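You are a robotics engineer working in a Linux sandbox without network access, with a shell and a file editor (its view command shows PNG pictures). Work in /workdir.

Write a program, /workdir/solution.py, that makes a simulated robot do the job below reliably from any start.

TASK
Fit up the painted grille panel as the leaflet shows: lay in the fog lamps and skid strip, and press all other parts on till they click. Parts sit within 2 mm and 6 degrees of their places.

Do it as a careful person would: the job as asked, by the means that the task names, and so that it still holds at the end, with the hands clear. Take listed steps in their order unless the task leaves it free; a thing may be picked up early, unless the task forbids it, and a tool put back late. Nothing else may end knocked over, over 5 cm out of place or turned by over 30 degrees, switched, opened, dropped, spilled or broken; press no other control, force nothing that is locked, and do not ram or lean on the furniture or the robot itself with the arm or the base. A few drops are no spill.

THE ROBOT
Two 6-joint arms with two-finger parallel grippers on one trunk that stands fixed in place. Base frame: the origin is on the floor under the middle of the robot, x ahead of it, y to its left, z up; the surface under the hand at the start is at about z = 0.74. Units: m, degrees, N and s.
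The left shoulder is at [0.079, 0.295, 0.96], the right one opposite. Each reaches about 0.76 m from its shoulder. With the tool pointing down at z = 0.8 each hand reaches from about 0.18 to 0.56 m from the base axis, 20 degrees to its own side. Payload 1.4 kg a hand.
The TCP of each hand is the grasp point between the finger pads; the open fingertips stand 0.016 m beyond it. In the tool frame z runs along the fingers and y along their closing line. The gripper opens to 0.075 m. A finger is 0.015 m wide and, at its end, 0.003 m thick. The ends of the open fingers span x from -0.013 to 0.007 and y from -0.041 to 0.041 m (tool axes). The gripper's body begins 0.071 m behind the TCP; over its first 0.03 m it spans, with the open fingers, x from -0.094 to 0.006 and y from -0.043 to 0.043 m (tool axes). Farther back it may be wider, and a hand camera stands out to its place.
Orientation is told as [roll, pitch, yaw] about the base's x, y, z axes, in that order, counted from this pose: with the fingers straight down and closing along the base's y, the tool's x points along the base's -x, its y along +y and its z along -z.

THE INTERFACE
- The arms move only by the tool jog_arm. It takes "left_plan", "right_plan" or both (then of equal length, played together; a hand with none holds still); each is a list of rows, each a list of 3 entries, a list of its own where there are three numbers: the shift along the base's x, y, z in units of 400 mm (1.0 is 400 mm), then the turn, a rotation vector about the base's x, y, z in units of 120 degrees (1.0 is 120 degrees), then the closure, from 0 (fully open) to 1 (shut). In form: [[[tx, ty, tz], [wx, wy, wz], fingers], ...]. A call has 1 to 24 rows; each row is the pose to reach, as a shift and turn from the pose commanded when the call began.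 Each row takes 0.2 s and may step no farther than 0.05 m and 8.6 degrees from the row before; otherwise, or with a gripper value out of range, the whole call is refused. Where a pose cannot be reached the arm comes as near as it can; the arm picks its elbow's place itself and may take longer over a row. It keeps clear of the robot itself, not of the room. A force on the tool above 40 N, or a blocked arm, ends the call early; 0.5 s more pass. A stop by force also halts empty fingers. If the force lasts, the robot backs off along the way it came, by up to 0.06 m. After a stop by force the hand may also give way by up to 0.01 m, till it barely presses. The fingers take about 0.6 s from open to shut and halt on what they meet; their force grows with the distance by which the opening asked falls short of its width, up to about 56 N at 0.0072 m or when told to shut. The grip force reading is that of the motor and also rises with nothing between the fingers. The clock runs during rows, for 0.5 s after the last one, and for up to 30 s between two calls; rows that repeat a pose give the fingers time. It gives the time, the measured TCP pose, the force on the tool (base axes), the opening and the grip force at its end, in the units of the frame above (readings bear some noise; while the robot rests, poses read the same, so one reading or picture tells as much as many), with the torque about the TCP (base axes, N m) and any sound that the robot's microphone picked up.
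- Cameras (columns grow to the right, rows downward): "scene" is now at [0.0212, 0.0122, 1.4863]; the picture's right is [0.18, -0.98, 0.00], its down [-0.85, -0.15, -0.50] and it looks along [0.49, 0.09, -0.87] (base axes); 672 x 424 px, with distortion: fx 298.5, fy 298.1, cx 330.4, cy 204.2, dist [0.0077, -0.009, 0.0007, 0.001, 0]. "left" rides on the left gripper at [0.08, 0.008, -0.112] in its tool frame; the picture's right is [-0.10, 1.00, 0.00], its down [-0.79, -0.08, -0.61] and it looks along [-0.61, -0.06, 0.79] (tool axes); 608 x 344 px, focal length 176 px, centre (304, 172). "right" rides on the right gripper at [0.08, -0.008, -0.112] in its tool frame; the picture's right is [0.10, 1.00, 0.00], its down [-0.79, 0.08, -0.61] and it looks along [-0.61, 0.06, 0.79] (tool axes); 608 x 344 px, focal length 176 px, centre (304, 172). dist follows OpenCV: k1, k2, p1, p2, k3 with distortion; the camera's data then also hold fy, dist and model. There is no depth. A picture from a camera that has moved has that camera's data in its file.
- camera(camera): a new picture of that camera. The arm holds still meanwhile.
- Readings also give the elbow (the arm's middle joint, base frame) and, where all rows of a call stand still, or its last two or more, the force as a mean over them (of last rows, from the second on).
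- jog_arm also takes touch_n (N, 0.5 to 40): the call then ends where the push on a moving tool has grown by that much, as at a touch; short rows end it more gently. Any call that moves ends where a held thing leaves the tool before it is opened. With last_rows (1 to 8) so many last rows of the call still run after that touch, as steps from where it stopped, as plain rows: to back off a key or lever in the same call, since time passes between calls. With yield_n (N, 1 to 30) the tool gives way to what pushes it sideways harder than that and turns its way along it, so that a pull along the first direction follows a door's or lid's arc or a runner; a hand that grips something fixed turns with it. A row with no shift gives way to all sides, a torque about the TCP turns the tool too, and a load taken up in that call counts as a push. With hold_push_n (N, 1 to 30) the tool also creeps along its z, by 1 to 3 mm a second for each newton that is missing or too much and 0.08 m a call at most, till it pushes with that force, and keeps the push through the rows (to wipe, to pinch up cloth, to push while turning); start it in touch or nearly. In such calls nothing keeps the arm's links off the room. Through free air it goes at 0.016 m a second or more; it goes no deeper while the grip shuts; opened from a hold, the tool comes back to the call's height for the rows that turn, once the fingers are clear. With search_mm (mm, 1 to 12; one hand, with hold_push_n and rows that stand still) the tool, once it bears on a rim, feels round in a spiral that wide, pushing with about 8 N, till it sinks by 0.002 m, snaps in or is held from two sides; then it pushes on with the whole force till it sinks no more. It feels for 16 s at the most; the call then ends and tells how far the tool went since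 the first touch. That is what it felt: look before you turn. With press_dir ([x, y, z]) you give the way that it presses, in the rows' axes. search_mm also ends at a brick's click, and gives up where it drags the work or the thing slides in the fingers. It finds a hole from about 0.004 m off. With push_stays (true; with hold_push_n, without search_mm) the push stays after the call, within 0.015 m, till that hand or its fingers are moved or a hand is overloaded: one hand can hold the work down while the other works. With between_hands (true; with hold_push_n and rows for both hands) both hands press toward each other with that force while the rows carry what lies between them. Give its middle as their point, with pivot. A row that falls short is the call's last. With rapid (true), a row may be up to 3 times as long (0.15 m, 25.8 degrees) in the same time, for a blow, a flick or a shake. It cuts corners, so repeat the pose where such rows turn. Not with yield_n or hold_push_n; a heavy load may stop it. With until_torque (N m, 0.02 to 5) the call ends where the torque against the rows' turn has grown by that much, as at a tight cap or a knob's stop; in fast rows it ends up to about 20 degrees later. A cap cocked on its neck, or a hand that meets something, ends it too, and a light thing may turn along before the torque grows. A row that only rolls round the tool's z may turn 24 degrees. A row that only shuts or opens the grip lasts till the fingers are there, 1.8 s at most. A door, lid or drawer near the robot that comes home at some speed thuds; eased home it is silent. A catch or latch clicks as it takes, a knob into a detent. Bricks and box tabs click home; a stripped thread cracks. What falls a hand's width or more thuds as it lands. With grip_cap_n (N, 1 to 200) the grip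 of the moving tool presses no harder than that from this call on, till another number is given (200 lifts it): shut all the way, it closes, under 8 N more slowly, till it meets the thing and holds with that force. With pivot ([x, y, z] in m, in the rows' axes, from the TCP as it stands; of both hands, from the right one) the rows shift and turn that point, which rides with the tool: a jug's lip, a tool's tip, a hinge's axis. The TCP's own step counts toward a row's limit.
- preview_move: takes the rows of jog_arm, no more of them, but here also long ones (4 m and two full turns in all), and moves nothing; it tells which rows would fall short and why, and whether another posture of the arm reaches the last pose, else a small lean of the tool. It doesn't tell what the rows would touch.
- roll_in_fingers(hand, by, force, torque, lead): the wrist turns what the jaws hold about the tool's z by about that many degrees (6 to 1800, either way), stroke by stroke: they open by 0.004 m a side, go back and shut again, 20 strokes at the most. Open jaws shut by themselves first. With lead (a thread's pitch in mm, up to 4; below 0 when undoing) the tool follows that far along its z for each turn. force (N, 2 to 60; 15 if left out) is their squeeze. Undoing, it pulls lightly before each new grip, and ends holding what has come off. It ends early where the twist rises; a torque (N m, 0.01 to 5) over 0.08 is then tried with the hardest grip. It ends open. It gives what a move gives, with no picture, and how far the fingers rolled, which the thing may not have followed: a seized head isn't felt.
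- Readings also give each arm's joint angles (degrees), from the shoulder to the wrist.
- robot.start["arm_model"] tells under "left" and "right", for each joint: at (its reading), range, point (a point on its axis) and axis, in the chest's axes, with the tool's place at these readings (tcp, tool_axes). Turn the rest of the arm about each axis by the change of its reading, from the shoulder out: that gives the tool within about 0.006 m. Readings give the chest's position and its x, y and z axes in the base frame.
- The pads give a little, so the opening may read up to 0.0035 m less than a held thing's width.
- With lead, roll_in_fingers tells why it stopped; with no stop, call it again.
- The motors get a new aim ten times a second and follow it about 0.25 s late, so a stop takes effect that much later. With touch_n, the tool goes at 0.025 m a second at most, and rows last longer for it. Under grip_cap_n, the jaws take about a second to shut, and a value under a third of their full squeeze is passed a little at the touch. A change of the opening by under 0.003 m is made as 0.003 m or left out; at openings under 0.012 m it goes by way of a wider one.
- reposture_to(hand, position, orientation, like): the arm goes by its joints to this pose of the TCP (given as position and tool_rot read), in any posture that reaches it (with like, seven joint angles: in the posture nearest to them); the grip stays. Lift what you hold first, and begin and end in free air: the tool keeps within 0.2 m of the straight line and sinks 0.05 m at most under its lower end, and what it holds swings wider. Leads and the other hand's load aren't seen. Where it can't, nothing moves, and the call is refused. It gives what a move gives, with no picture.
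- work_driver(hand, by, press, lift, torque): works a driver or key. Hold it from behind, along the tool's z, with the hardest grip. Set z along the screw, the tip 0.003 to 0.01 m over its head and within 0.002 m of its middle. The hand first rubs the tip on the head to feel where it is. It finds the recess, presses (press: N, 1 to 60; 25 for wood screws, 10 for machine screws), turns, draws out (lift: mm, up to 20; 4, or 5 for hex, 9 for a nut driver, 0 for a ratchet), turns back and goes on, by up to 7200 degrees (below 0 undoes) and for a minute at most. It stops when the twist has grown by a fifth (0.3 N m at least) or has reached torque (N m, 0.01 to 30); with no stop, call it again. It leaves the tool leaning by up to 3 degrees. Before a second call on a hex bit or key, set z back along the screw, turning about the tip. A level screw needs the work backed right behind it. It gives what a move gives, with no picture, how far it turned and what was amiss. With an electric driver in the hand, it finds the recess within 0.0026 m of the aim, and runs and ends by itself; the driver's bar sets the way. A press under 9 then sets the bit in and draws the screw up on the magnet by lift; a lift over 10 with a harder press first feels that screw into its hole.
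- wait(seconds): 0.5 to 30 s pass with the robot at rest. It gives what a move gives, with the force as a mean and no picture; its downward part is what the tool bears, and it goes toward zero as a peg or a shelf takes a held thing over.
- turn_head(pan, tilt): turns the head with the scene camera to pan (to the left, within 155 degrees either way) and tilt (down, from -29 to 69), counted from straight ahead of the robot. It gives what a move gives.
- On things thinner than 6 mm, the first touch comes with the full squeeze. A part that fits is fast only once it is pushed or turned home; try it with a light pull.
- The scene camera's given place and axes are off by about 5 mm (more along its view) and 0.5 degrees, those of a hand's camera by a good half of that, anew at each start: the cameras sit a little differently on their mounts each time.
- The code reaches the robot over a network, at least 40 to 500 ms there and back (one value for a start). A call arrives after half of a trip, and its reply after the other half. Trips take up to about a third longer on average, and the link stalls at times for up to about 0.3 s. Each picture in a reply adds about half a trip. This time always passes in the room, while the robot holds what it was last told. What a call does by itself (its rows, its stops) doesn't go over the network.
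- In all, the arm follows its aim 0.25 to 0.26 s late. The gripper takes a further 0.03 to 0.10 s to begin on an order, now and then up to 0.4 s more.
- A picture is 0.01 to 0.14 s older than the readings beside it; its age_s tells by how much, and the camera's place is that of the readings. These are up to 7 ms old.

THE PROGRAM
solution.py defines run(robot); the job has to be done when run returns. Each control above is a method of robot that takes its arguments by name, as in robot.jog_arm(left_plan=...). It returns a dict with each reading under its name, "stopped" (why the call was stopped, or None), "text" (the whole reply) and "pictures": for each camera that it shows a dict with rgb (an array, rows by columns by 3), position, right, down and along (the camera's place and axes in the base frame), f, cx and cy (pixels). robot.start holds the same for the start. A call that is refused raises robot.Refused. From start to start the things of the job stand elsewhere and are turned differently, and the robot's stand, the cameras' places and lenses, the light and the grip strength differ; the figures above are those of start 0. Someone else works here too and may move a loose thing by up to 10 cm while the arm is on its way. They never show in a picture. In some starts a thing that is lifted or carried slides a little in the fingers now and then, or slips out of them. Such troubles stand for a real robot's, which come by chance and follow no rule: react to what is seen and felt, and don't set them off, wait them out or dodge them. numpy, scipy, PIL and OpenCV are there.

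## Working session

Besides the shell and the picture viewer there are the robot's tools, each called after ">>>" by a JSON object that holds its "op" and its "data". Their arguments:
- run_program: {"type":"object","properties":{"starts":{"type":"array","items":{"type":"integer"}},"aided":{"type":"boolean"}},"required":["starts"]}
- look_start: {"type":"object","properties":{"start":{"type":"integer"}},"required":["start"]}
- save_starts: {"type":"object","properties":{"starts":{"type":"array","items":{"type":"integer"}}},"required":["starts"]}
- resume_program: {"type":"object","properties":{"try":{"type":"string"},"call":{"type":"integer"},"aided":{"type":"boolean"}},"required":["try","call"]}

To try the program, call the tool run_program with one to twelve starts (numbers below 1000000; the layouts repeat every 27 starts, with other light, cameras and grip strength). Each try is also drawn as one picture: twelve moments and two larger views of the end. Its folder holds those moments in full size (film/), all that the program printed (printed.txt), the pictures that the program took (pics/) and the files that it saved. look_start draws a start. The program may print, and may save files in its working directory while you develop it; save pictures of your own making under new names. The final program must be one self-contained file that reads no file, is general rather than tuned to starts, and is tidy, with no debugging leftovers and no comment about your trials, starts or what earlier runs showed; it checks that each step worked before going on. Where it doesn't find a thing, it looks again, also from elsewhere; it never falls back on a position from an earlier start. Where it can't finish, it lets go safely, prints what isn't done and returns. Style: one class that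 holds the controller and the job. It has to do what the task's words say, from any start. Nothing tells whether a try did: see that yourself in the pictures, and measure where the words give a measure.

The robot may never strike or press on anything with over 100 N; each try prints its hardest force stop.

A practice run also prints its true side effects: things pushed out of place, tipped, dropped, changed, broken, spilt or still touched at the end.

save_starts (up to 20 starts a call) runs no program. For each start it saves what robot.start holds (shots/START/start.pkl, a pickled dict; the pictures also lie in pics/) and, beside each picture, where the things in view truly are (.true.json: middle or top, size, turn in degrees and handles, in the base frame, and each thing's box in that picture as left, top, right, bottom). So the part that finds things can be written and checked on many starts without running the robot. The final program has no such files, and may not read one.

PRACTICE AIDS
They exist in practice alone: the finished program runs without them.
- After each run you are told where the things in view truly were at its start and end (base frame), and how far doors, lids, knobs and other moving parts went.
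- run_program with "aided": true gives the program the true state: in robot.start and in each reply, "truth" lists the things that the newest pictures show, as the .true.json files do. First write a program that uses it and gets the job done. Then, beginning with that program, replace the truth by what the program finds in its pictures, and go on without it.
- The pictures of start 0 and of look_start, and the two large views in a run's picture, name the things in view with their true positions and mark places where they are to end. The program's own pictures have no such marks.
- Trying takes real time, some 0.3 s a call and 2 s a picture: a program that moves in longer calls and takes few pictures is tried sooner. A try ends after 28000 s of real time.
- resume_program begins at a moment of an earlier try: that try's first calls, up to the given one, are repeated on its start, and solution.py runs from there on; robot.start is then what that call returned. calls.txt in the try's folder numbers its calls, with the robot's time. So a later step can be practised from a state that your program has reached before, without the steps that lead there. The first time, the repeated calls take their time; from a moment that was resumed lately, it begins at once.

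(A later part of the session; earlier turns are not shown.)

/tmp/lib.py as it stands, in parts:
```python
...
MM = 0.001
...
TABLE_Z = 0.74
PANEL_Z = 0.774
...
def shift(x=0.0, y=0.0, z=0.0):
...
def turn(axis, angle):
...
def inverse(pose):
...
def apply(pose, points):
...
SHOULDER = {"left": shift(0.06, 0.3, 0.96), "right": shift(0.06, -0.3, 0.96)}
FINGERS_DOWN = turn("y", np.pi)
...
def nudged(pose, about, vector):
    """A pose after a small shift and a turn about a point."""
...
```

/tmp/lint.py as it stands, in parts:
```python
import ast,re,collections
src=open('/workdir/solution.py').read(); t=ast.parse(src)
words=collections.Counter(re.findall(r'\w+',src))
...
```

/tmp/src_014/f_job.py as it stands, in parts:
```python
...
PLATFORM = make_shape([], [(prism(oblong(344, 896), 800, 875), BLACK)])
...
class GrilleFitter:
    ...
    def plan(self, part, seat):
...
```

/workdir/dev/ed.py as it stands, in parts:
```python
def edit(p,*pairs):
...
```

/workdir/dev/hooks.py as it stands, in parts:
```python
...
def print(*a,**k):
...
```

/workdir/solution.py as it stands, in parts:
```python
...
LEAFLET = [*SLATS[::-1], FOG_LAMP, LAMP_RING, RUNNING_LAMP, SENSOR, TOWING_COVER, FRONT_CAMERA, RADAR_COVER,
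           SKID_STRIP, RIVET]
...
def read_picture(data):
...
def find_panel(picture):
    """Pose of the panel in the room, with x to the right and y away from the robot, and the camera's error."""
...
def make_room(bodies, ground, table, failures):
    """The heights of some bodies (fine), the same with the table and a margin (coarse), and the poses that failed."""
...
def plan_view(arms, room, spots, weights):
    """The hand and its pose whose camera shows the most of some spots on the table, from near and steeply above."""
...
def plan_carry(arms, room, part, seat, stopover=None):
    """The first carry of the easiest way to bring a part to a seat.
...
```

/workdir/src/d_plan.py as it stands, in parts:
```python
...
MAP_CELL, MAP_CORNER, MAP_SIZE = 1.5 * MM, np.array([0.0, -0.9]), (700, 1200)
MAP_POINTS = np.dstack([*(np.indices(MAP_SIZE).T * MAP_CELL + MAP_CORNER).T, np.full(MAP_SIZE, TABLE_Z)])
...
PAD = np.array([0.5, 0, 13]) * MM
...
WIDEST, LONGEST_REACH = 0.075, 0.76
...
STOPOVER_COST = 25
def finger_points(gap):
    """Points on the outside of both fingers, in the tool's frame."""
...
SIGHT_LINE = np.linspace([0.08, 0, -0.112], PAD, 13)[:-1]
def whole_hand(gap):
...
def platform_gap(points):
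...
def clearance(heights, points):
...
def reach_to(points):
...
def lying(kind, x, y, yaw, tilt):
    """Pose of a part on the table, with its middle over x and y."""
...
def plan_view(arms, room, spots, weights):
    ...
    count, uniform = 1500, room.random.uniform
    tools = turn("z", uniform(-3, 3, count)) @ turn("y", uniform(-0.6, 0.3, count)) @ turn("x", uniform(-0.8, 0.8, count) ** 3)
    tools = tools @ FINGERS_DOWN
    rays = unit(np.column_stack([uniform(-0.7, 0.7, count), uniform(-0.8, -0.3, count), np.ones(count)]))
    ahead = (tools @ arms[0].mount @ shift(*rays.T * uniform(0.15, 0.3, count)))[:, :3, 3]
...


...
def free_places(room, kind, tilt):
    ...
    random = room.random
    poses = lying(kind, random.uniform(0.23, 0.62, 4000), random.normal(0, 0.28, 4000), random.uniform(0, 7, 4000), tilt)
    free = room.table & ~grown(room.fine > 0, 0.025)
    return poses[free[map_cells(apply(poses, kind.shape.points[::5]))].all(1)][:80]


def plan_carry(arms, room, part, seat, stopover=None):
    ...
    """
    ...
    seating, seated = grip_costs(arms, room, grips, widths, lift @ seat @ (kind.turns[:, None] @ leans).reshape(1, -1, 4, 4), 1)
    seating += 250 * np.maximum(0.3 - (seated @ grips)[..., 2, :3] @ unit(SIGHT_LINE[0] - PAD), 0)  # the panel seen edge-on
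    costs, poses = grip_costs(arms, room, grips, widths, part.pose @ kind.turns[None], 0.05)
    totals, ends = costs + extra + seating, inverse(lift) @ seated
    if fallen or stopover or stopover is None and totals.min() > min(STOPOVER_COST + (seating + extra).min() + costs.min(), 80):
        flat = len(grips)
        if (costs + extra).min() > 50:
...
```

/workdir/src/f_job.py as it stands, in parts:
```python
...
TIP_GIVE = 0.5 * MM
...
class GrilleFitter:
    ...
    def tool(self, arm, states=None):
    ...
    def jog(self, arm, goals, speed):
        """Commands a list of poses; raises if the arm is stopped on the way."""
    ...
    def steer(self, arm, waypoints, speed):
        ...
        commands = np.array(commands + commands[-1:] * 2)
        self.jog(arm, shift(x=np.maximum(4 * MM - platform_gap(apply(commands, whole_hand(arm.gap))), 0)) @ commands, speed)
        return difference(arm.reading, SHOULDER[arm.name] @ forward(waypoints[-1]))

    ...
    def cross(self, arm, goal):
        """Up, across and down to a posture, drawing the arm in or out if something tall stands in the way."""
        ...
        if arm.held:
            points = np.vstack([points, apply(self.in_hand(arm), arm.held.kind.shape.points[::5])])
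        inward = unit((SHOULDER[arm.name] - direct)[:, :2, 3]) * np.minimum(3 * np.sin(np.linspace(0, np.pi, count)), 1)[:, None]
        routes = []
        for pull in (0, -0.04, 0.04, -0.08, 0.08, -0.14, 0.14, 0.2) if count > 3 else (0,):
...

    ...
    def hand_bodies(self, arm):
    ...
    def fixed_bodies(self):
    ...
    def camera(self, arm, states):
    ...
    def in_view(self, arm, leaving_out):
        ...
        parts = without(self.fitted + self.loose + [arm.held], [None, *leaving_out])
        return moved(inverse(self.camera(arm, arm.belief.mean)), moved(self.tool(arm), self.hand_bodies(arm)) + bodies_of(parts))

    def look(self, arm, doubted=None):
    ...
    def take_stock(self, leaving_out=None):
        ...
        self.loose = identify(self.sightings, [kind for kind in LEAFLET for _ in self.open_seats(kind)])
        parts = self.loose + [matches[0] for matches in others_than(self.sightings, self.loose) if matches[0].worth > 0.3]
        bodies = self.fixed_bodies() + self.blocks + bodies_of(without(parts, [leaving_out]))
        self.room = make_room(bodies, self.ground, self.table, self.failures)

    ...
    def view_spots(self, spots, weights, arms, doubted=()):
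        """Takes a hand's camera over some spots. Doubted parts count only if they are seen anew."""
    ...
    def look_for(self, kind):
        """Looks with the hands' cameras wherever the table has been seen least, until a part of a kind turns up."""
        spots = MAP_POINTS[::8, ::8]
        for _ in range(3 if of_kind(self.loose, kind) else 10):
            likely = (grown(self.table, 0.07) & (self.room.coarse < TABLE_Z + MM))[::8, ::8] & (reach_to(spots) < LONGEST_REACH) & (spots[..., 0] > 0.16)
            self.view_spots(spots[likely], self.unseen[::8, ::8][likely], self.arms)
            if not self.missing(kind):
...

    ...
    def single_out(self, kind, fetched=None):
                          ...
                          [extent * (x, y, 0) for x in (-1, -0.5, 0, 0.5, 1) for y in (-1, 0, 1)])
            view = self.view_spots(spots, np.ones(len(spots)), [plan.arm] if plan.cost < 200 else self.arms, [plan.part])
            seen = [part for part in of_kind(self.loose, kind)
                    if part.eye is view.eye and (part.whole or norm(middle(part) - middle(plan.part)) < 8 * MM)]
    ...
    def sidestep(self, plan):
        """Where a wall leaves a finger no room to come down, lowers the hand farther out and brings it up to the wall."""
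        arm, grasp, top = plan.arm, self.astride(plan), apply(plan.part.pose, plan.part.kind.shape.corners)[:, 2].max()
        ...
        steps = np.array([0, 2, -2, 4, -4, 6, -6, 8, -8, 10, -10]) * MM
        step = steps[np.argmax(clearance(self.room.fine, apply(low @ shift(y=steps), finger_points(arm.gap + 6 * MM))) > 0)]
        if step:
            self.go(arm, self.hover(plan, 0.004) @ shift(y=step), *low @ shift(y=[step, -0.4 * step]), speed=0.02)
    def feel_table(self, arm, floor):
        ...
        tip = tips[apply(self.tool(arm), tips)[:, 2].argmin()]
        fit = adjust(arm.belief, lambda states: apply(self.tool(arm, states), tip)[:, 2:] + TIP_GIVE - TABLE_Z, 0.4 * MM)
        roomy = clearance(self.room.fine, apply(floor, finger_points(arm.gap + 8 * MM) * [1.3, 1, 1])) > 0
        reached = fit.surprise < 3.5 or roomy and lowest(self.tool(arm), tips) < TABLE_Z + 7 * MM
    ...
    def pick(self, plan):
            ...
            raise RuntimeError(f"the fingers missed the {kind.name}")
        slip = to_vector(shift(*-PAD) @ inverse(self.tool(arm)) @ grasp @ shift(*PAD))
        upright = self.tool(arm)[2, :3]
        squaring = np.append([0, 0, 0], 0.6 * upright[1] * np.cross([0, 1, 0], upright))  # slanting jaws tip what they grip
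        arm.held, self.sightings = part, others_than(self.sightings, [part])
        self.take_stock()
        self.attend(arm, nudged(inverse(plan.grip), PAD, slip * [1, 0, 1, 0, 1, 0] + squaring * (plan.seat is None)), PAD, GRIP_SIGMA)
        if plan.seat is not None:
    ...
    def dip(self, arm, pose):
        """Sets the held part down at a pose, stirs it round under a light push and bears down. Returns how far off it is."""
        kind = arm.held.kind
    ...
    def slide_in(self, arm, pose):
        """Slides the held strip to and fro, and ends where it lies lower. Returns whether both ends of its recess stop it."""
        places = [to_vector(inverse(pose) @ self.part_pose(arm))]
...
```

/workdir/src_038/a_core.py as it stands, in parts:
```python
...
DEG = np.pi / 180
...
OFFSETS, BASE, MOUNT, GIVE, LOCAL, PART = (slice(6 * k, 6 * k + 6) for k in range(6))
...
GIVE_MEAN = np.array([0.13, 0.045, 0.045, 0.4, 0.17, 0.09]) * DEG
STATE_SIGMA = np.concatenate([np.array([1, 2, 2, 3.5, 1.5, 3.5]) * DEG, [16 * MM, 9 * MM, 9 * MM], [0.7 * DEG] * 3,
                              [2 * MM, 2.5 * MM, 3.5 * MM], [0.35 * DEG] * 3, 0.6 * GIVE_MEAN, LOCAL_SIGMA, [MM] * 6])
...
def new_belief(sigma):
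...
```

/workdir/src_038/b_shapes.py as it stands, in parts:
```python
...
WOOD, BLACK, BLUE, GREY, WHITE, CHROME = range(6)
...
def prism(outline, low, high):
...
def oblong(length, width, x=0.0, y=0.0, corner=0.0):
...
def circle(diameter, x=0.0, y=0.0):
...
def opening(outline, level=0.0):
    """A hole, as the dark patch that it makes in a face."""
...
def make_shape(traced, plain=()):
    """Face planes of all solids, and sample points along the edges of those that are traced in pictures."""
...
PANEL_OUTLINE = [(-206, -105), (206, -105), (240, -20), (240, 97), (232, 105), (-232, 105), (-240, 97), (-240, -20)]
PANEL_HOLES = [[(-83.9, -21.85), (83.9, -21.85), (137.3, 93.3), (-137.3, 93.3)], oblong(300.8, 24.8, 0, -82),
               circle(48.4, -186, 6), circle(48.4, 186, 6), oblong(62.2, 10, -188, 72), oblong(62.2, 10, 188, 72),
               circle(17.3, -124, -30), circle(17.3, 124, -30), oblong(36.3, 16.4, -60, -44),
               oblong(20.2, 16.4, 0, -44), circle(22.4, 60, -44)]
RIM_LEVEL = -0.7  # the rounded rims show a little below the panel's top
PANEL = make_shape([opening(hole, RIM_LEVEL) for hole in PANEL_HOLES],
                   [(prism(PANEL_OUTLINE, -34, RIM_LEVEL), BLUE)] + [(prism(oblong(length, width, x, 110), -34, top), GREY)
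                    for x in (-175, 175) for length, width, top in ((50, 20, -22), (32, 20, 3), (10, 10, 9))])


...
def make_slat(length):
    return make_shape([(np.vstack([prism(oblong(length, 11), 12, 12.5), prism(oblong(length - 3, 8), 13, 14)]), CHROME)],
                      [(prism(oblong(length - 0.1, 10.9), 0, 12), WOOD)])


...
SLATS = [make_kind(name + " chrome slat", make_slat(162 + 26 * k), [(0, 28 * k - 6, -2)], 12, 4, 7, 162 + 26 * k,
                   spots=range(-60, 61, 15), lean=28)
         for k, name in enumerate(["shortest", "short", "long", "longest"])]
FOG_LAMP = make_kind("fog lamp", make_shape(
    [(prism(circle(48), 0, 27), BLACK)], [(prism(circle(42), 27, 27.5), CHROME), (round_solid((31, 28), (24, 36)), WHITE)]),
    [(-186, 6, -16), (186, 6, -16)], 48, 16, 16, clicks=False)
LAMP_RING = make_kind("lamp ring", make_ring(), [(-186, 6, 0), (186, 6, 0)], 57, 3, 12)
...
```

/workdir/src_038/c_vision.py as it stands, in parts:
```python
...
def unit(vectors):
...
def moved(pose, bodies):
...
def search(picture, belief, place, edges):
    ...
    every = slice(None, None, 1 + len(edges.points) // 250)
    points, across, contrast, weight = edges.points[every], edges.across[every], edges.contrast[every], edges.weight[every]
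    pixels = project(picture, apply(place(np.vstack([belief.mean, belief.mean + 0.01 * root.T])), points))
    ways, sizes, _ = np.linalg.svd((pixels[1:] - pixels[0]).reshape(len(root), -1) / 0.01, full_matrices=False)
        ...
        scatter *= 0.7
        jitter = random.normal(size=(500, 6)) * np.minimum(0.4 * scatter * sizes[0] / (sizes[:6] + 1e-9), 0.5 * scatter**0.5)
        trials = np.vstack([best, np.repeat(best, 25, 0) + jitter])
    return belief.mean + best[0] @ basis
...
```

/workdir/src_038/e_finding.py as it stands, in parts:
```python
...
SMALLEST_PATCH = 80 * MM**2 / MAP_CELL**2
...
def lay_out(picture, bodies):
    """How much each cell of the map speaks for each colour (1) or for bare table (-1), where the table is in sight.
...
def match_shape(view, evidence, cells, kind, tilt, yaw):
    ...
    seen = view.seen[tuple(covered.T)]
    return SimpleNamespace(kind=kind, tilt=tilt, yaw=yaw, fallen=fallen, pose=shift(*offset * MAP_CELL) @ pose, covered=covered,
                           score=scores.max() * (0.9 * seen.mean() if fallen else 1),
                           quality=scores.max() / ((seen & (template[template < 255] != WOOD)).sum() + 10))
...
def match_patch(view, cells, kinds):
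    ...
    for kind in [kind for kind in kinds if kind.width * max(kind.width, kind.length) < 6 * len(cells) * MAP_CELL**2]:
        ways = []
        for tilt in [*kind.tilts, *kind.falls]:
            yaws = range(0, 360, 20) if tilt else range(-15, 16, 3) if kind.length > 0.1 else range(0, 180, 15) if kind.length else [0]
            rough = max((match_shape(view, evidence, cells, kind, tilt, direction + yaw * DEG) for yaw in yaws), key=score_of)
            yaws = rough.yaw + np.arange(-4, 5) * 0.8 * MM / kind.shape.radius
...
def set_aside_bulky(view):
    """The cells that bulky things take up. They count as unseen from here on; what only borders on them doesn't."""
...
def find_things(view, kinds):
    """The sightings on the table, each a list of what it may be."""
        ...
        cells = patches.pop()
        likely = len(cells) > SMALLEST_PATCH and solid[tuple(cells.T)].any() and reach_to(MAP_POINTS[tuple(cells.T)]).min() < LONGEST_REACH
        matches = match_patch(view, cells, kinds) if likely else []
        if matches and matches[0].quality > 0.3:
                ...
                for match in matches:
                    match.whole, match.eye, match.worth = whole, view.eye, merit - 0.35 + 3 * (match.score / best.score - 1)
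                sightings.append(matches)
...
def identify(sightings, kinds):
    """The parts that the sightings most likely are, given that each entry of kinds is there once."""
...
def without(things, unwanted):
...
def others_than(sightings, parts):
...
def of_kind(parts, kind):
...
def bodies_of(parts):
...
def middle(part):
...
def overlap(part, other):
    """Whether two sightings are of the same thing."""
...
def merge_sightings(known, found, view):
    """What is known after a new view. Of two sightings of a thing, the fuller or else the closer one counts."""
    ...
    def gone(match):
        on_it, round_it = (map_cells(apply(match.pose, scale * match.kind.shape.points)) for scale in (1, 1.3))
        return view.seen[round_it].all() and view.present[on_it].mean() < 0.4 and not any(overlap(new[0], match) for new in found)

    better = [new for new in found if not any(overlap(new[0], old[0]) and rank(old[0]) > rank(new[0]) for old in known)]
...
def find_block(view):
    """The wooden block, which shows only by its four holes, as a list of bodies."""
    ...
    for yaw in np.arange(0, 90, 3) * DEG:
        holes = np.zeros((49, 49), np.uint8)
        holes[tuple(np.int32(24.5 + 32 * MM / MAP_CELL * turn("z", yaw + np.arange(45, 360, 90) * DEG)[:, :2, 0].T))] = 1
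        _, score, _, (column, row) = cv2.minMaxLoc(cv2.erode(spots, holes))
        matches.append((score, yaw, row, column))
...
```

```bash
cd /workdir && rm -rf src_042 && cp -r src src_042 && sed -i 's/\btrials\b/guesses/g' src/c_vision.py && cat > /tmp/e.py <<'E'
exec(open('/workdir/dev/ed.py').read())
def brk(path,*marks):
    """break a line at '|', aligning with the enclosing bracket"""
    s=open('/workdir/'+path).read()
    for m in marks:
        a,b=m.split('¦'); assert s.count(a+' '+b)==1,(m,s.count(a+' '+b))
        i=s.index(a+' '+b)+len(a); depth=0; k=i-1
        while True:
            if s[k] in ')]}': depth+=1
            if s[k] in '([{':
                if not depth: break
                depth-=1
            k-=1
        s=s[:i]+'\n'+' '*(k-s.rfind('\n',0,k))+s[i+1:]
    open('/workdir/'+path,'w').write(s)
brk('src/b_shapes.py','(front, side * inner, z),¦(front, side * outer','[(prism(circle(stub), 0, sunk), BLACK),¦(round','(6.3, 20)), BLACK),¦(round')
edit('src/b_shapes.py',
('''PANEL = make_shape([opening(hole, RIM_LEVEL) for hole in PANEL_HOLES],
                   [(prism(PANEL_OUTLINE, -34, RIM_LEVEL), BLUE)] + [(prism(oblong(length, width, x, 110), -34, top), GREY)
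                    for x in (-175, 175) for length, width, top in ((50, 20, -22), (32, 20, 3), (10, 10, 9))])
''','''PANEL_CLAMPS = [(prism(oblong(length, width, x, 110), -34, top), GREY)
                for x in (-175, 175) for length, width, top in ((50, 20, -22), (32, 20, 3), (10, 10, 9))]
PANEL = make_shape([opening(hole, RIM_LEVEL) for hole in PANEL_HOLES],
                   [(prism(PANEL_OUTLINE, -34, RIM_LEVEL), BLUE)] + PANEL_CLAMPS)
'''),
('''    return make_shape([(np.vstack([prism(oblong(length, 11), 12, 12.5), prism(oblong(length - 3, 8), 13, 14)]), CHROME)],
                      [(prism(oblong(length - 0.1, 10.9), 0, 12), WOOD)])
''','''    top = np.vstack([prism(oblong(length, 11), 12, 12.5), prism(oblong(length - 3, 8), 13, 14)])
    return make_shape([(top, CHROME)], [(prism(oblong(length - 0.1, 10.9), 0, 12), WOOD)])
'''),
('''    [(prism(circle(48), 0, 27), BLACK)], [(prism''','''    [(prism(circle(48), 0, 27), BLACK)],
    [(prism'''))
edit('src/c_vision.py',
('''    points, across, contrast, weight = edges.points[every], edges.across[every], edges.contrast[every], edges.weight[every]
''','''    points, across = edges.points[every], edges.across[every]
    contrast, weight = edges.contrast[every], edges.weight[every]
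'''),
('''        jitter = random.normal(size=(500, 6)) * np.minimum(''','''        jitter = random.normal(size=(500, 6))
        jitter *= np.minimum('''))
brk('src/d_plan.py','failures=failures,¦random=','(foot + top) / 2),¦TABLE_Z','points)) + 3 * MM,¦platform_gap','usable.shape)[usable])¦for arm','grips, widths,¦lift @ seat','places[:, None] @ kind.turns,¦0.05')
edit('src/d_plan.py',
('''    tools = turn("z", uniform(-3, 3, count)) @ turn("y", uniform(-0.6, 0.3, count)) @ turn("x", uniform(-0.8, 0.8, count) ** 3)
    tools = tools @ FINGERS_DOWN
''','''    tools = turn("z", uniform(-3, 3, count)) @ turn("y", uniform(-0.6, 0.3, count))
    tools = tools @ turn("x", uniform(-0.8, 0.8, count) ** 3) @ FINGERS_DOWN
'''),
('''    poses = lying(kind, random.uniform(0.23, 0.62, 4000), random.normal(0, 0.28, 4000), random.uniform(0, 7, 4000), tilt)
''','''    x, y, yaw = random.uniform(0.23, 0.62, 4000), random.normal(0, 0.28, 4000), random.uniform(0, 7, 4000)
    poses = lying(kind, x, y, yaw, tilt)
'''),
('''    seating += 250 * np.maximum(0.3 - (seated @ grips)[..., 2, :3] @ unit(SIGHT_LINE[0] - PAD), 0)  # the panel seen edge-on
''','''    # The hand's camera should not see the panel edge-on.
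    seating += 250 * np.maximum(0.3 - (seated @ grips)[..., 2, :3] @ unit(SIGHT_LINE[0] - PAD), 0)
'''),
('''    if fallen or stopover or stopover is None and totals.min() > min(STOPOVER_COST + (seating + extra).min() + costs.min(), 80):
''','''    may_help = totals.min() > min(STOPOVER_COST + (seating + extra).min() + costs.min(), 80)
    if fallen or stopover or stopover is None and may_help:
'''))
brk('src/e_finding.py','% MAP_SIZE[k]¦for k in (0, 1)','cv2.TM_CCORR)¦for colour','nudged(match.pose, middle(match), states),¦[(match','for yaw in yaws),¦key=score_of)\n            yaws = rough','for kind in kinds]¦for matches in sightings')
edit('src/e_finding.py',
('''pose=shift(*offset * MAP_CELL) @ pose, covered=covered,
                           score=''','''pose=shift(*offset * MAP_CELL) @ pose,
                           covered=covered, score='''),
('''        ways = []
''','''        ways = []
        upright_yaws = range(-15, 16, 3) if kind.length > 0.1 else range(0, 180, 15) if kind.length else [0]
'''),
('''if tilt else range(-15, 16, 3) if kind.length > 0.1 else range(0, 180, 15) if kind.length else [0]
''','''if tilt else upright_yaws
'''),
('''        likely = len(cells) > SMALLEST_PATCH and solid[tuple(cells.T)].any() and reach_to(MAP_POINTS[tuple(cells.T)]).min() < LONGEST_REACH
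''','''        likely = (len(cells) > SMALLEST_PATCH and solid[tuple(cells.T)].any()
                  and reach_to(MAP_POINTS[tuple(cells.T)]).min() < LONGEST_REACH)
'''),
('''                    match.whole, match.eye, match.worth = whole, view.eye, merit''','''                    match.whole, match.eye = whole, view.eye
                    match.worth = merit'''),
('''        return view.seen[round_it].all() and view.present[on_it].mean() < 0.4 and not any(overlap(new[0], match) for new in found)
''','''        bare = view.seen[round_it].all() and view.present[on_it].mean() < 0.4
        return bare and not any(overlap(new[0], match) for new in found)
'''))
brk('src/f_job.py','not of_kind(self.loose, other)¦for other','stopover=False), seat)¦for seat','for kind in SLATS¦if self.open_seats','TABLE_Z - PANEL_Z)¦for x in')
edit('src/f_job.py',
('''        self.jog(arm, shift(x=np.maximum(4 * MM - platform_gap(apply(commands, whole_hand(arm.gap))), 0)) @ commands, speed)
''','''        cramped = np.maximum(4 * MM - platform_gap(apply(commands, whole_hand(arm.gap))), 0)
        self.jog(arm, shift(x=cramped) @ commands, speed)
'''),
('''        inward = unit((SHOULDER[arm.name] - direct)[:, :2, 3]) * np.minimum(''','''        inward = unit((SHOULDER[arm.name] - direct)[:, :2, 3])
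        inward *= np.minimum('''),
('''        return moved(inverse(self.camera(arm, arm.belief.mean)), moved(self.tool(arm), self.hand_bodies(arm)) + bodies_of(parts))
''','''        bodies = moved(self.tool(arm), self.hand_bodies(arm)) + bodies_of(parts)
        return moved(inverse(self.camera(arm, arm.belief.mean)), bodies)
'''),
('''        parts = self.loose + [matches[0] for matches in others_than(self.sightings, self.loose) if matches[0].worth > 0.3]
        bodies = self.fixed_bodies() + self.blocks + bodies_of(without(parts, [leaving_out]))
''','''        strays = [matches[0] for matches in others_than(self.sightings, self.loose) if matches[0].worth > 0.3]
        bodies = self.fixed_bodies() + self.blocks + bodies_of(without(self.loose + strays, [leaving_out]))
'''),
('''[::8, ::8] & (reach_to(spots) < LONGEST_REACH) & (spots[..., 0] > 0.16)
''','''[::8, ::8]
            likely &= (reach_to(spots) < LONGEST_REACH) & (spots[..., 0] > 0.16)
'''),
('''            view = self.view_spots(spots, np.ones(len(spots)), [plan.arm] if plan.cost < 200 else self.arms, [plan.part])
''','''            arms = [plan.arm] if plan.cost < 200 else self.arms
            view = self.view_spots(spots, np.ones(len(spots)), arms, [plan.part])
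'''),
('''lowers the hand farther out and brings it up to the wall."""''','''lowers the hand farther out and then closes up."""'''),
('''        step = steps[np.argmax(clearance(self.room.fine, apply(low @ shift(y=steps), finger_points(arm.gap + 6 * MM))) > 0)]
''','''        fingers = apply(low @ shift(y=steps), finger_points(arm.gap + 6 * MM))
        step = steps[np.argmax(clearance(self.room.fine, fingers) > 0)]
'''),
('''[:, 2:] + TIP_GIVE - TABLE_Z, 0.4 * MM)''','''[:, 2:] + TIP_GIVE - TABLE_Z,
                     sigma=0.4 * MM)'''),
('''        upright = self.tool(arm)[2, :3]
        squaring = np.append([0, 0, 0], 0.6 * upright[1] * np.cross([0, 1, 0], upright))  # slanting jaws tip what they grip
''','''        if plan.seat is None:  # slanting jaws tip what they grip
            upright = self.tool(arm)[2, :3]
            slip[3:] += 0.6 * upright[1] * np.cross([0, 1, 0], upright)
'''),
('''@ grasp @ shift(*PAD))
''','''@ grasp @ shift(*PAD)) * [1, 0, 1, 0, 1, 0]
'''),
('''PAD, slip * [1, 0, 1, 0, 1, 0] + squaring * (plan.seat is None)), PAD''','''PAD, slip), PAD'''),
('''Sets the held part down at a pose, stirs it round under a light push and bears down. Returns how far off it is.''','''Sets the held part down at a pose, stirs it round lightly and bears down. Returns how far off it is.'''),
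('''Slides the held strip to and fro, and ends where it lies lower. Returns whether both ends of its recess stop it.''','''Slides the held strip to and fro, and ends where it lies lower. Returns whether its recess stops it.'''))
E
python3 /tmp/e.py; sed -n 95,101p src/c_vision.py; dev/build.sh; python3 /tmp/lint.py | head -3;  awk 'length>120 {print FILENAME":"FNR": "$0}' src/*.py; ls shots | head -3
```

```text
    basis = (root @ ways[:, :6]).T
    random = np.random.default_rng(0)
    guesses = np.vstack([np.zeros(6), random.normal(size=(1500, 6)) * random.uniform(0.5, 1.6, (1500, 1))])
    best, scatter = guesses[:1], 1.0
    while scatter * spread > 0.6:
        reach = np.clip(0.4 * scatter * spread, 1, 6)
        image = cv2.GaussianBlur(picture.rgb, (0, 0), 0.6 * reach)
1794 solution.py
unused ['__init__']
classes 1 >120: 3 >130: 0 max 122
['print(f"Trouble: {trouble}.")', 'print("Not done:", ", ".join(names[len(self.fitted) - self.click_due():]))', 'print("Not done: the hands couldn\'t be taken clear.")']
src/a_core.py:130:     at_wrist = 6.2 * WRIST_LINK * np.sin(shoulder + elbow + pitch) + 6.9 * (hand[..., 0] - SHOULDER_OFFSET - upper - fore)
src/e_finding.py:103:     direction = angles[np.argmax([np.square(np.convolve(np.bincount(np.int32(4 * (row - row.min()))), np.ones(12))).sum()
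src/e_finding.py:231:         holes[tuple(np.int32(24.5 + 32 * MM / MAP_CELL * turn("z", yaw + np.arange(45, 360, 90) * DEG)[:, :2, 0].T))] = 1
0
1
10
```

```bash
cd /workdir && cat > /tmp/e.py <<'E'
exec(open('/workdir/dev/ed.py').read())
edit('src/a_core.py',(''' * np.sin(shoulder + elbow + pitch) + 6.9 * (''',''' * np.sin(shoulder + elbow + pitch)
    at_wrist += 6.9 * ('''))
edit('src/e_finding.py',
('''    direction = angles[np.argmax([np.square(np.convolve(np.bincount(np.int32(4 * (row - row.min()))), np.ones(12))).sum()
                                  for row in across])]
''','''    profiles = [np.convolve(np.bincount(np.int32(4 * (row - row.min()))), np.ones(12)) for row in across]
    direction = angles[np.argmax([np.square(profile).sum() for profile in profiles])]
'''),
('''        holes = np.zeros((49, 49), np.uint8)
        holes[tuple(np.int32(24.5 + 32 * MM / MAP_CELL * turn("z", yaw + np.arange(45, 360, 90) * DEG)[:, :2, 0].T))] = 1
''','''        holes, diagonals = np.zeros((49, 49), np.uint8), turn("z", yaw + np.arange(45, 360, 90) * DEG)[:, :2, 0]
        holes[tuple(np.int32(24.5 + 32 * MM / MAP_CELL * diagonals.T))] = 1
'''))
E
python3 /tmp/e.py; dev/build.sh; python3 /tmp/lint.py | head -2; cat src_042/[a-z]_*.py > /tmp/before.py
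cat > /tmp/same.py <<'E'
import sys,json,hashlib
exec(open(sys.argv[1]).read())
d=json.load(open('/workdir/runs/038_start2043/pics/007_scene.json')); d['rgb']=cv2.imread('/workdir/runs/038_start2043/pics/007_scene.png')[...,::-1]
pic=read_picture(d); panel,err=find_panel(pic); pic.pose=pic.pose@err
view=lay_out(pic,[(PANEL,panel),(PLATFORM,shift())]); set_aside_bulky(view)
S=find_things(view,LEAFLET); S=merge_sightings(S,S,view); P=identify(S,[k for k in LEAFLET for _ in k.seats]); B=find_block(view)
arms=[SimpleNamespace(name=n,belief=new_belief(STATE_SIGMA),joints=np.zeros(6),play=0.,gap=.03,parked=False,held=None,mount=shift(.08,0,-.112)@turn('y',-.66)@turn('z',1.57)) for n in SHOULDER]
for a in arms: a.belief.mean[GIVE]=GIVE_MEAN
room=make_room([(PANEL,panel)]+B,np.zeros(MAP_SIZE,np.float32),np.ones(MAP_SIZE,bool),[])
out=[panel,B[0][1]]+[p.pose for p in P]+[plan_view(arms,room,np.array([[.3,0,.74]]),np.ones(1))[1]]
for p in P[:8]:
    q=plan_carry(arms,room,p,panel@p.kind.seats[0]); out+=[q.grip,q.end]
print(len(P),hashlib.md5(np.round(out,9).tobytes()).hexdigest())
E
OMP_NUM_THREADS=1 python3 /tmp/same.py /tmp/before.py & OMP_NUM_THREADS=1 python3 /tmp/same.py solution.py; wait; diff src_042/f_job.py src/f_job.py | grep '^>' | cut -c1-125 | sed -n 20,32p; cp solution.py old/solution_043.py; rm -rf src_043; cp -r src src_043
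```

```text
1795 solution.py
unused ['__init__']
classes 1 >120: 0 >130: 0 max 120
18 ac4744327adae26ccd0f3bb7d5988625
18 ac4744327adae26ccd0f3bb7d5988625
>         fingers = apply(low @ shift(y=steps), finger_points(arm.gap + 6 * MM))
>         step = steps[np.argmax(clearance(self.room.fine, fingers) > 0)]
>         fit = adjust(arm.belief, lambda states: apply(self.tool(arm, states), tip)[:, 2:] + TIP_GIVE - TABLE_Z,
>                      sigma=0.4 * MM)
>         slip = to_vector(shift(*-PAD) @ inverse(self.tool(arm)) @ grasp @ shift(*PAD)) * [1, 0, 1, 0, 1, 0]
>         if plan.seat is None:  # slanting jaws tip what they grip
>             upright = self.tool(arm)[2, :3]
>             slip[3:] += 0.6 * upright[1] * np.cross([0, 1, 0], upright)
>         self.attend(arm, nudged(inverse(plan.grip), PAD, slip), PAD, GRIP_SIGMA)
>         """Sets the held part down at a pose, stirs it round lightly and bears down. Returns how far off it is."""
>         """Slides the held strip to and fro, and ends where it lies lower. Returns whether its recess stops it."""
>             spots = apply(self.panel, [(side * x, y, TABLE_Z - PANEL_Z)
>                                        for x in np.linspace(0, 0.24, 9) for y in (0.13, 0.15)])
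```

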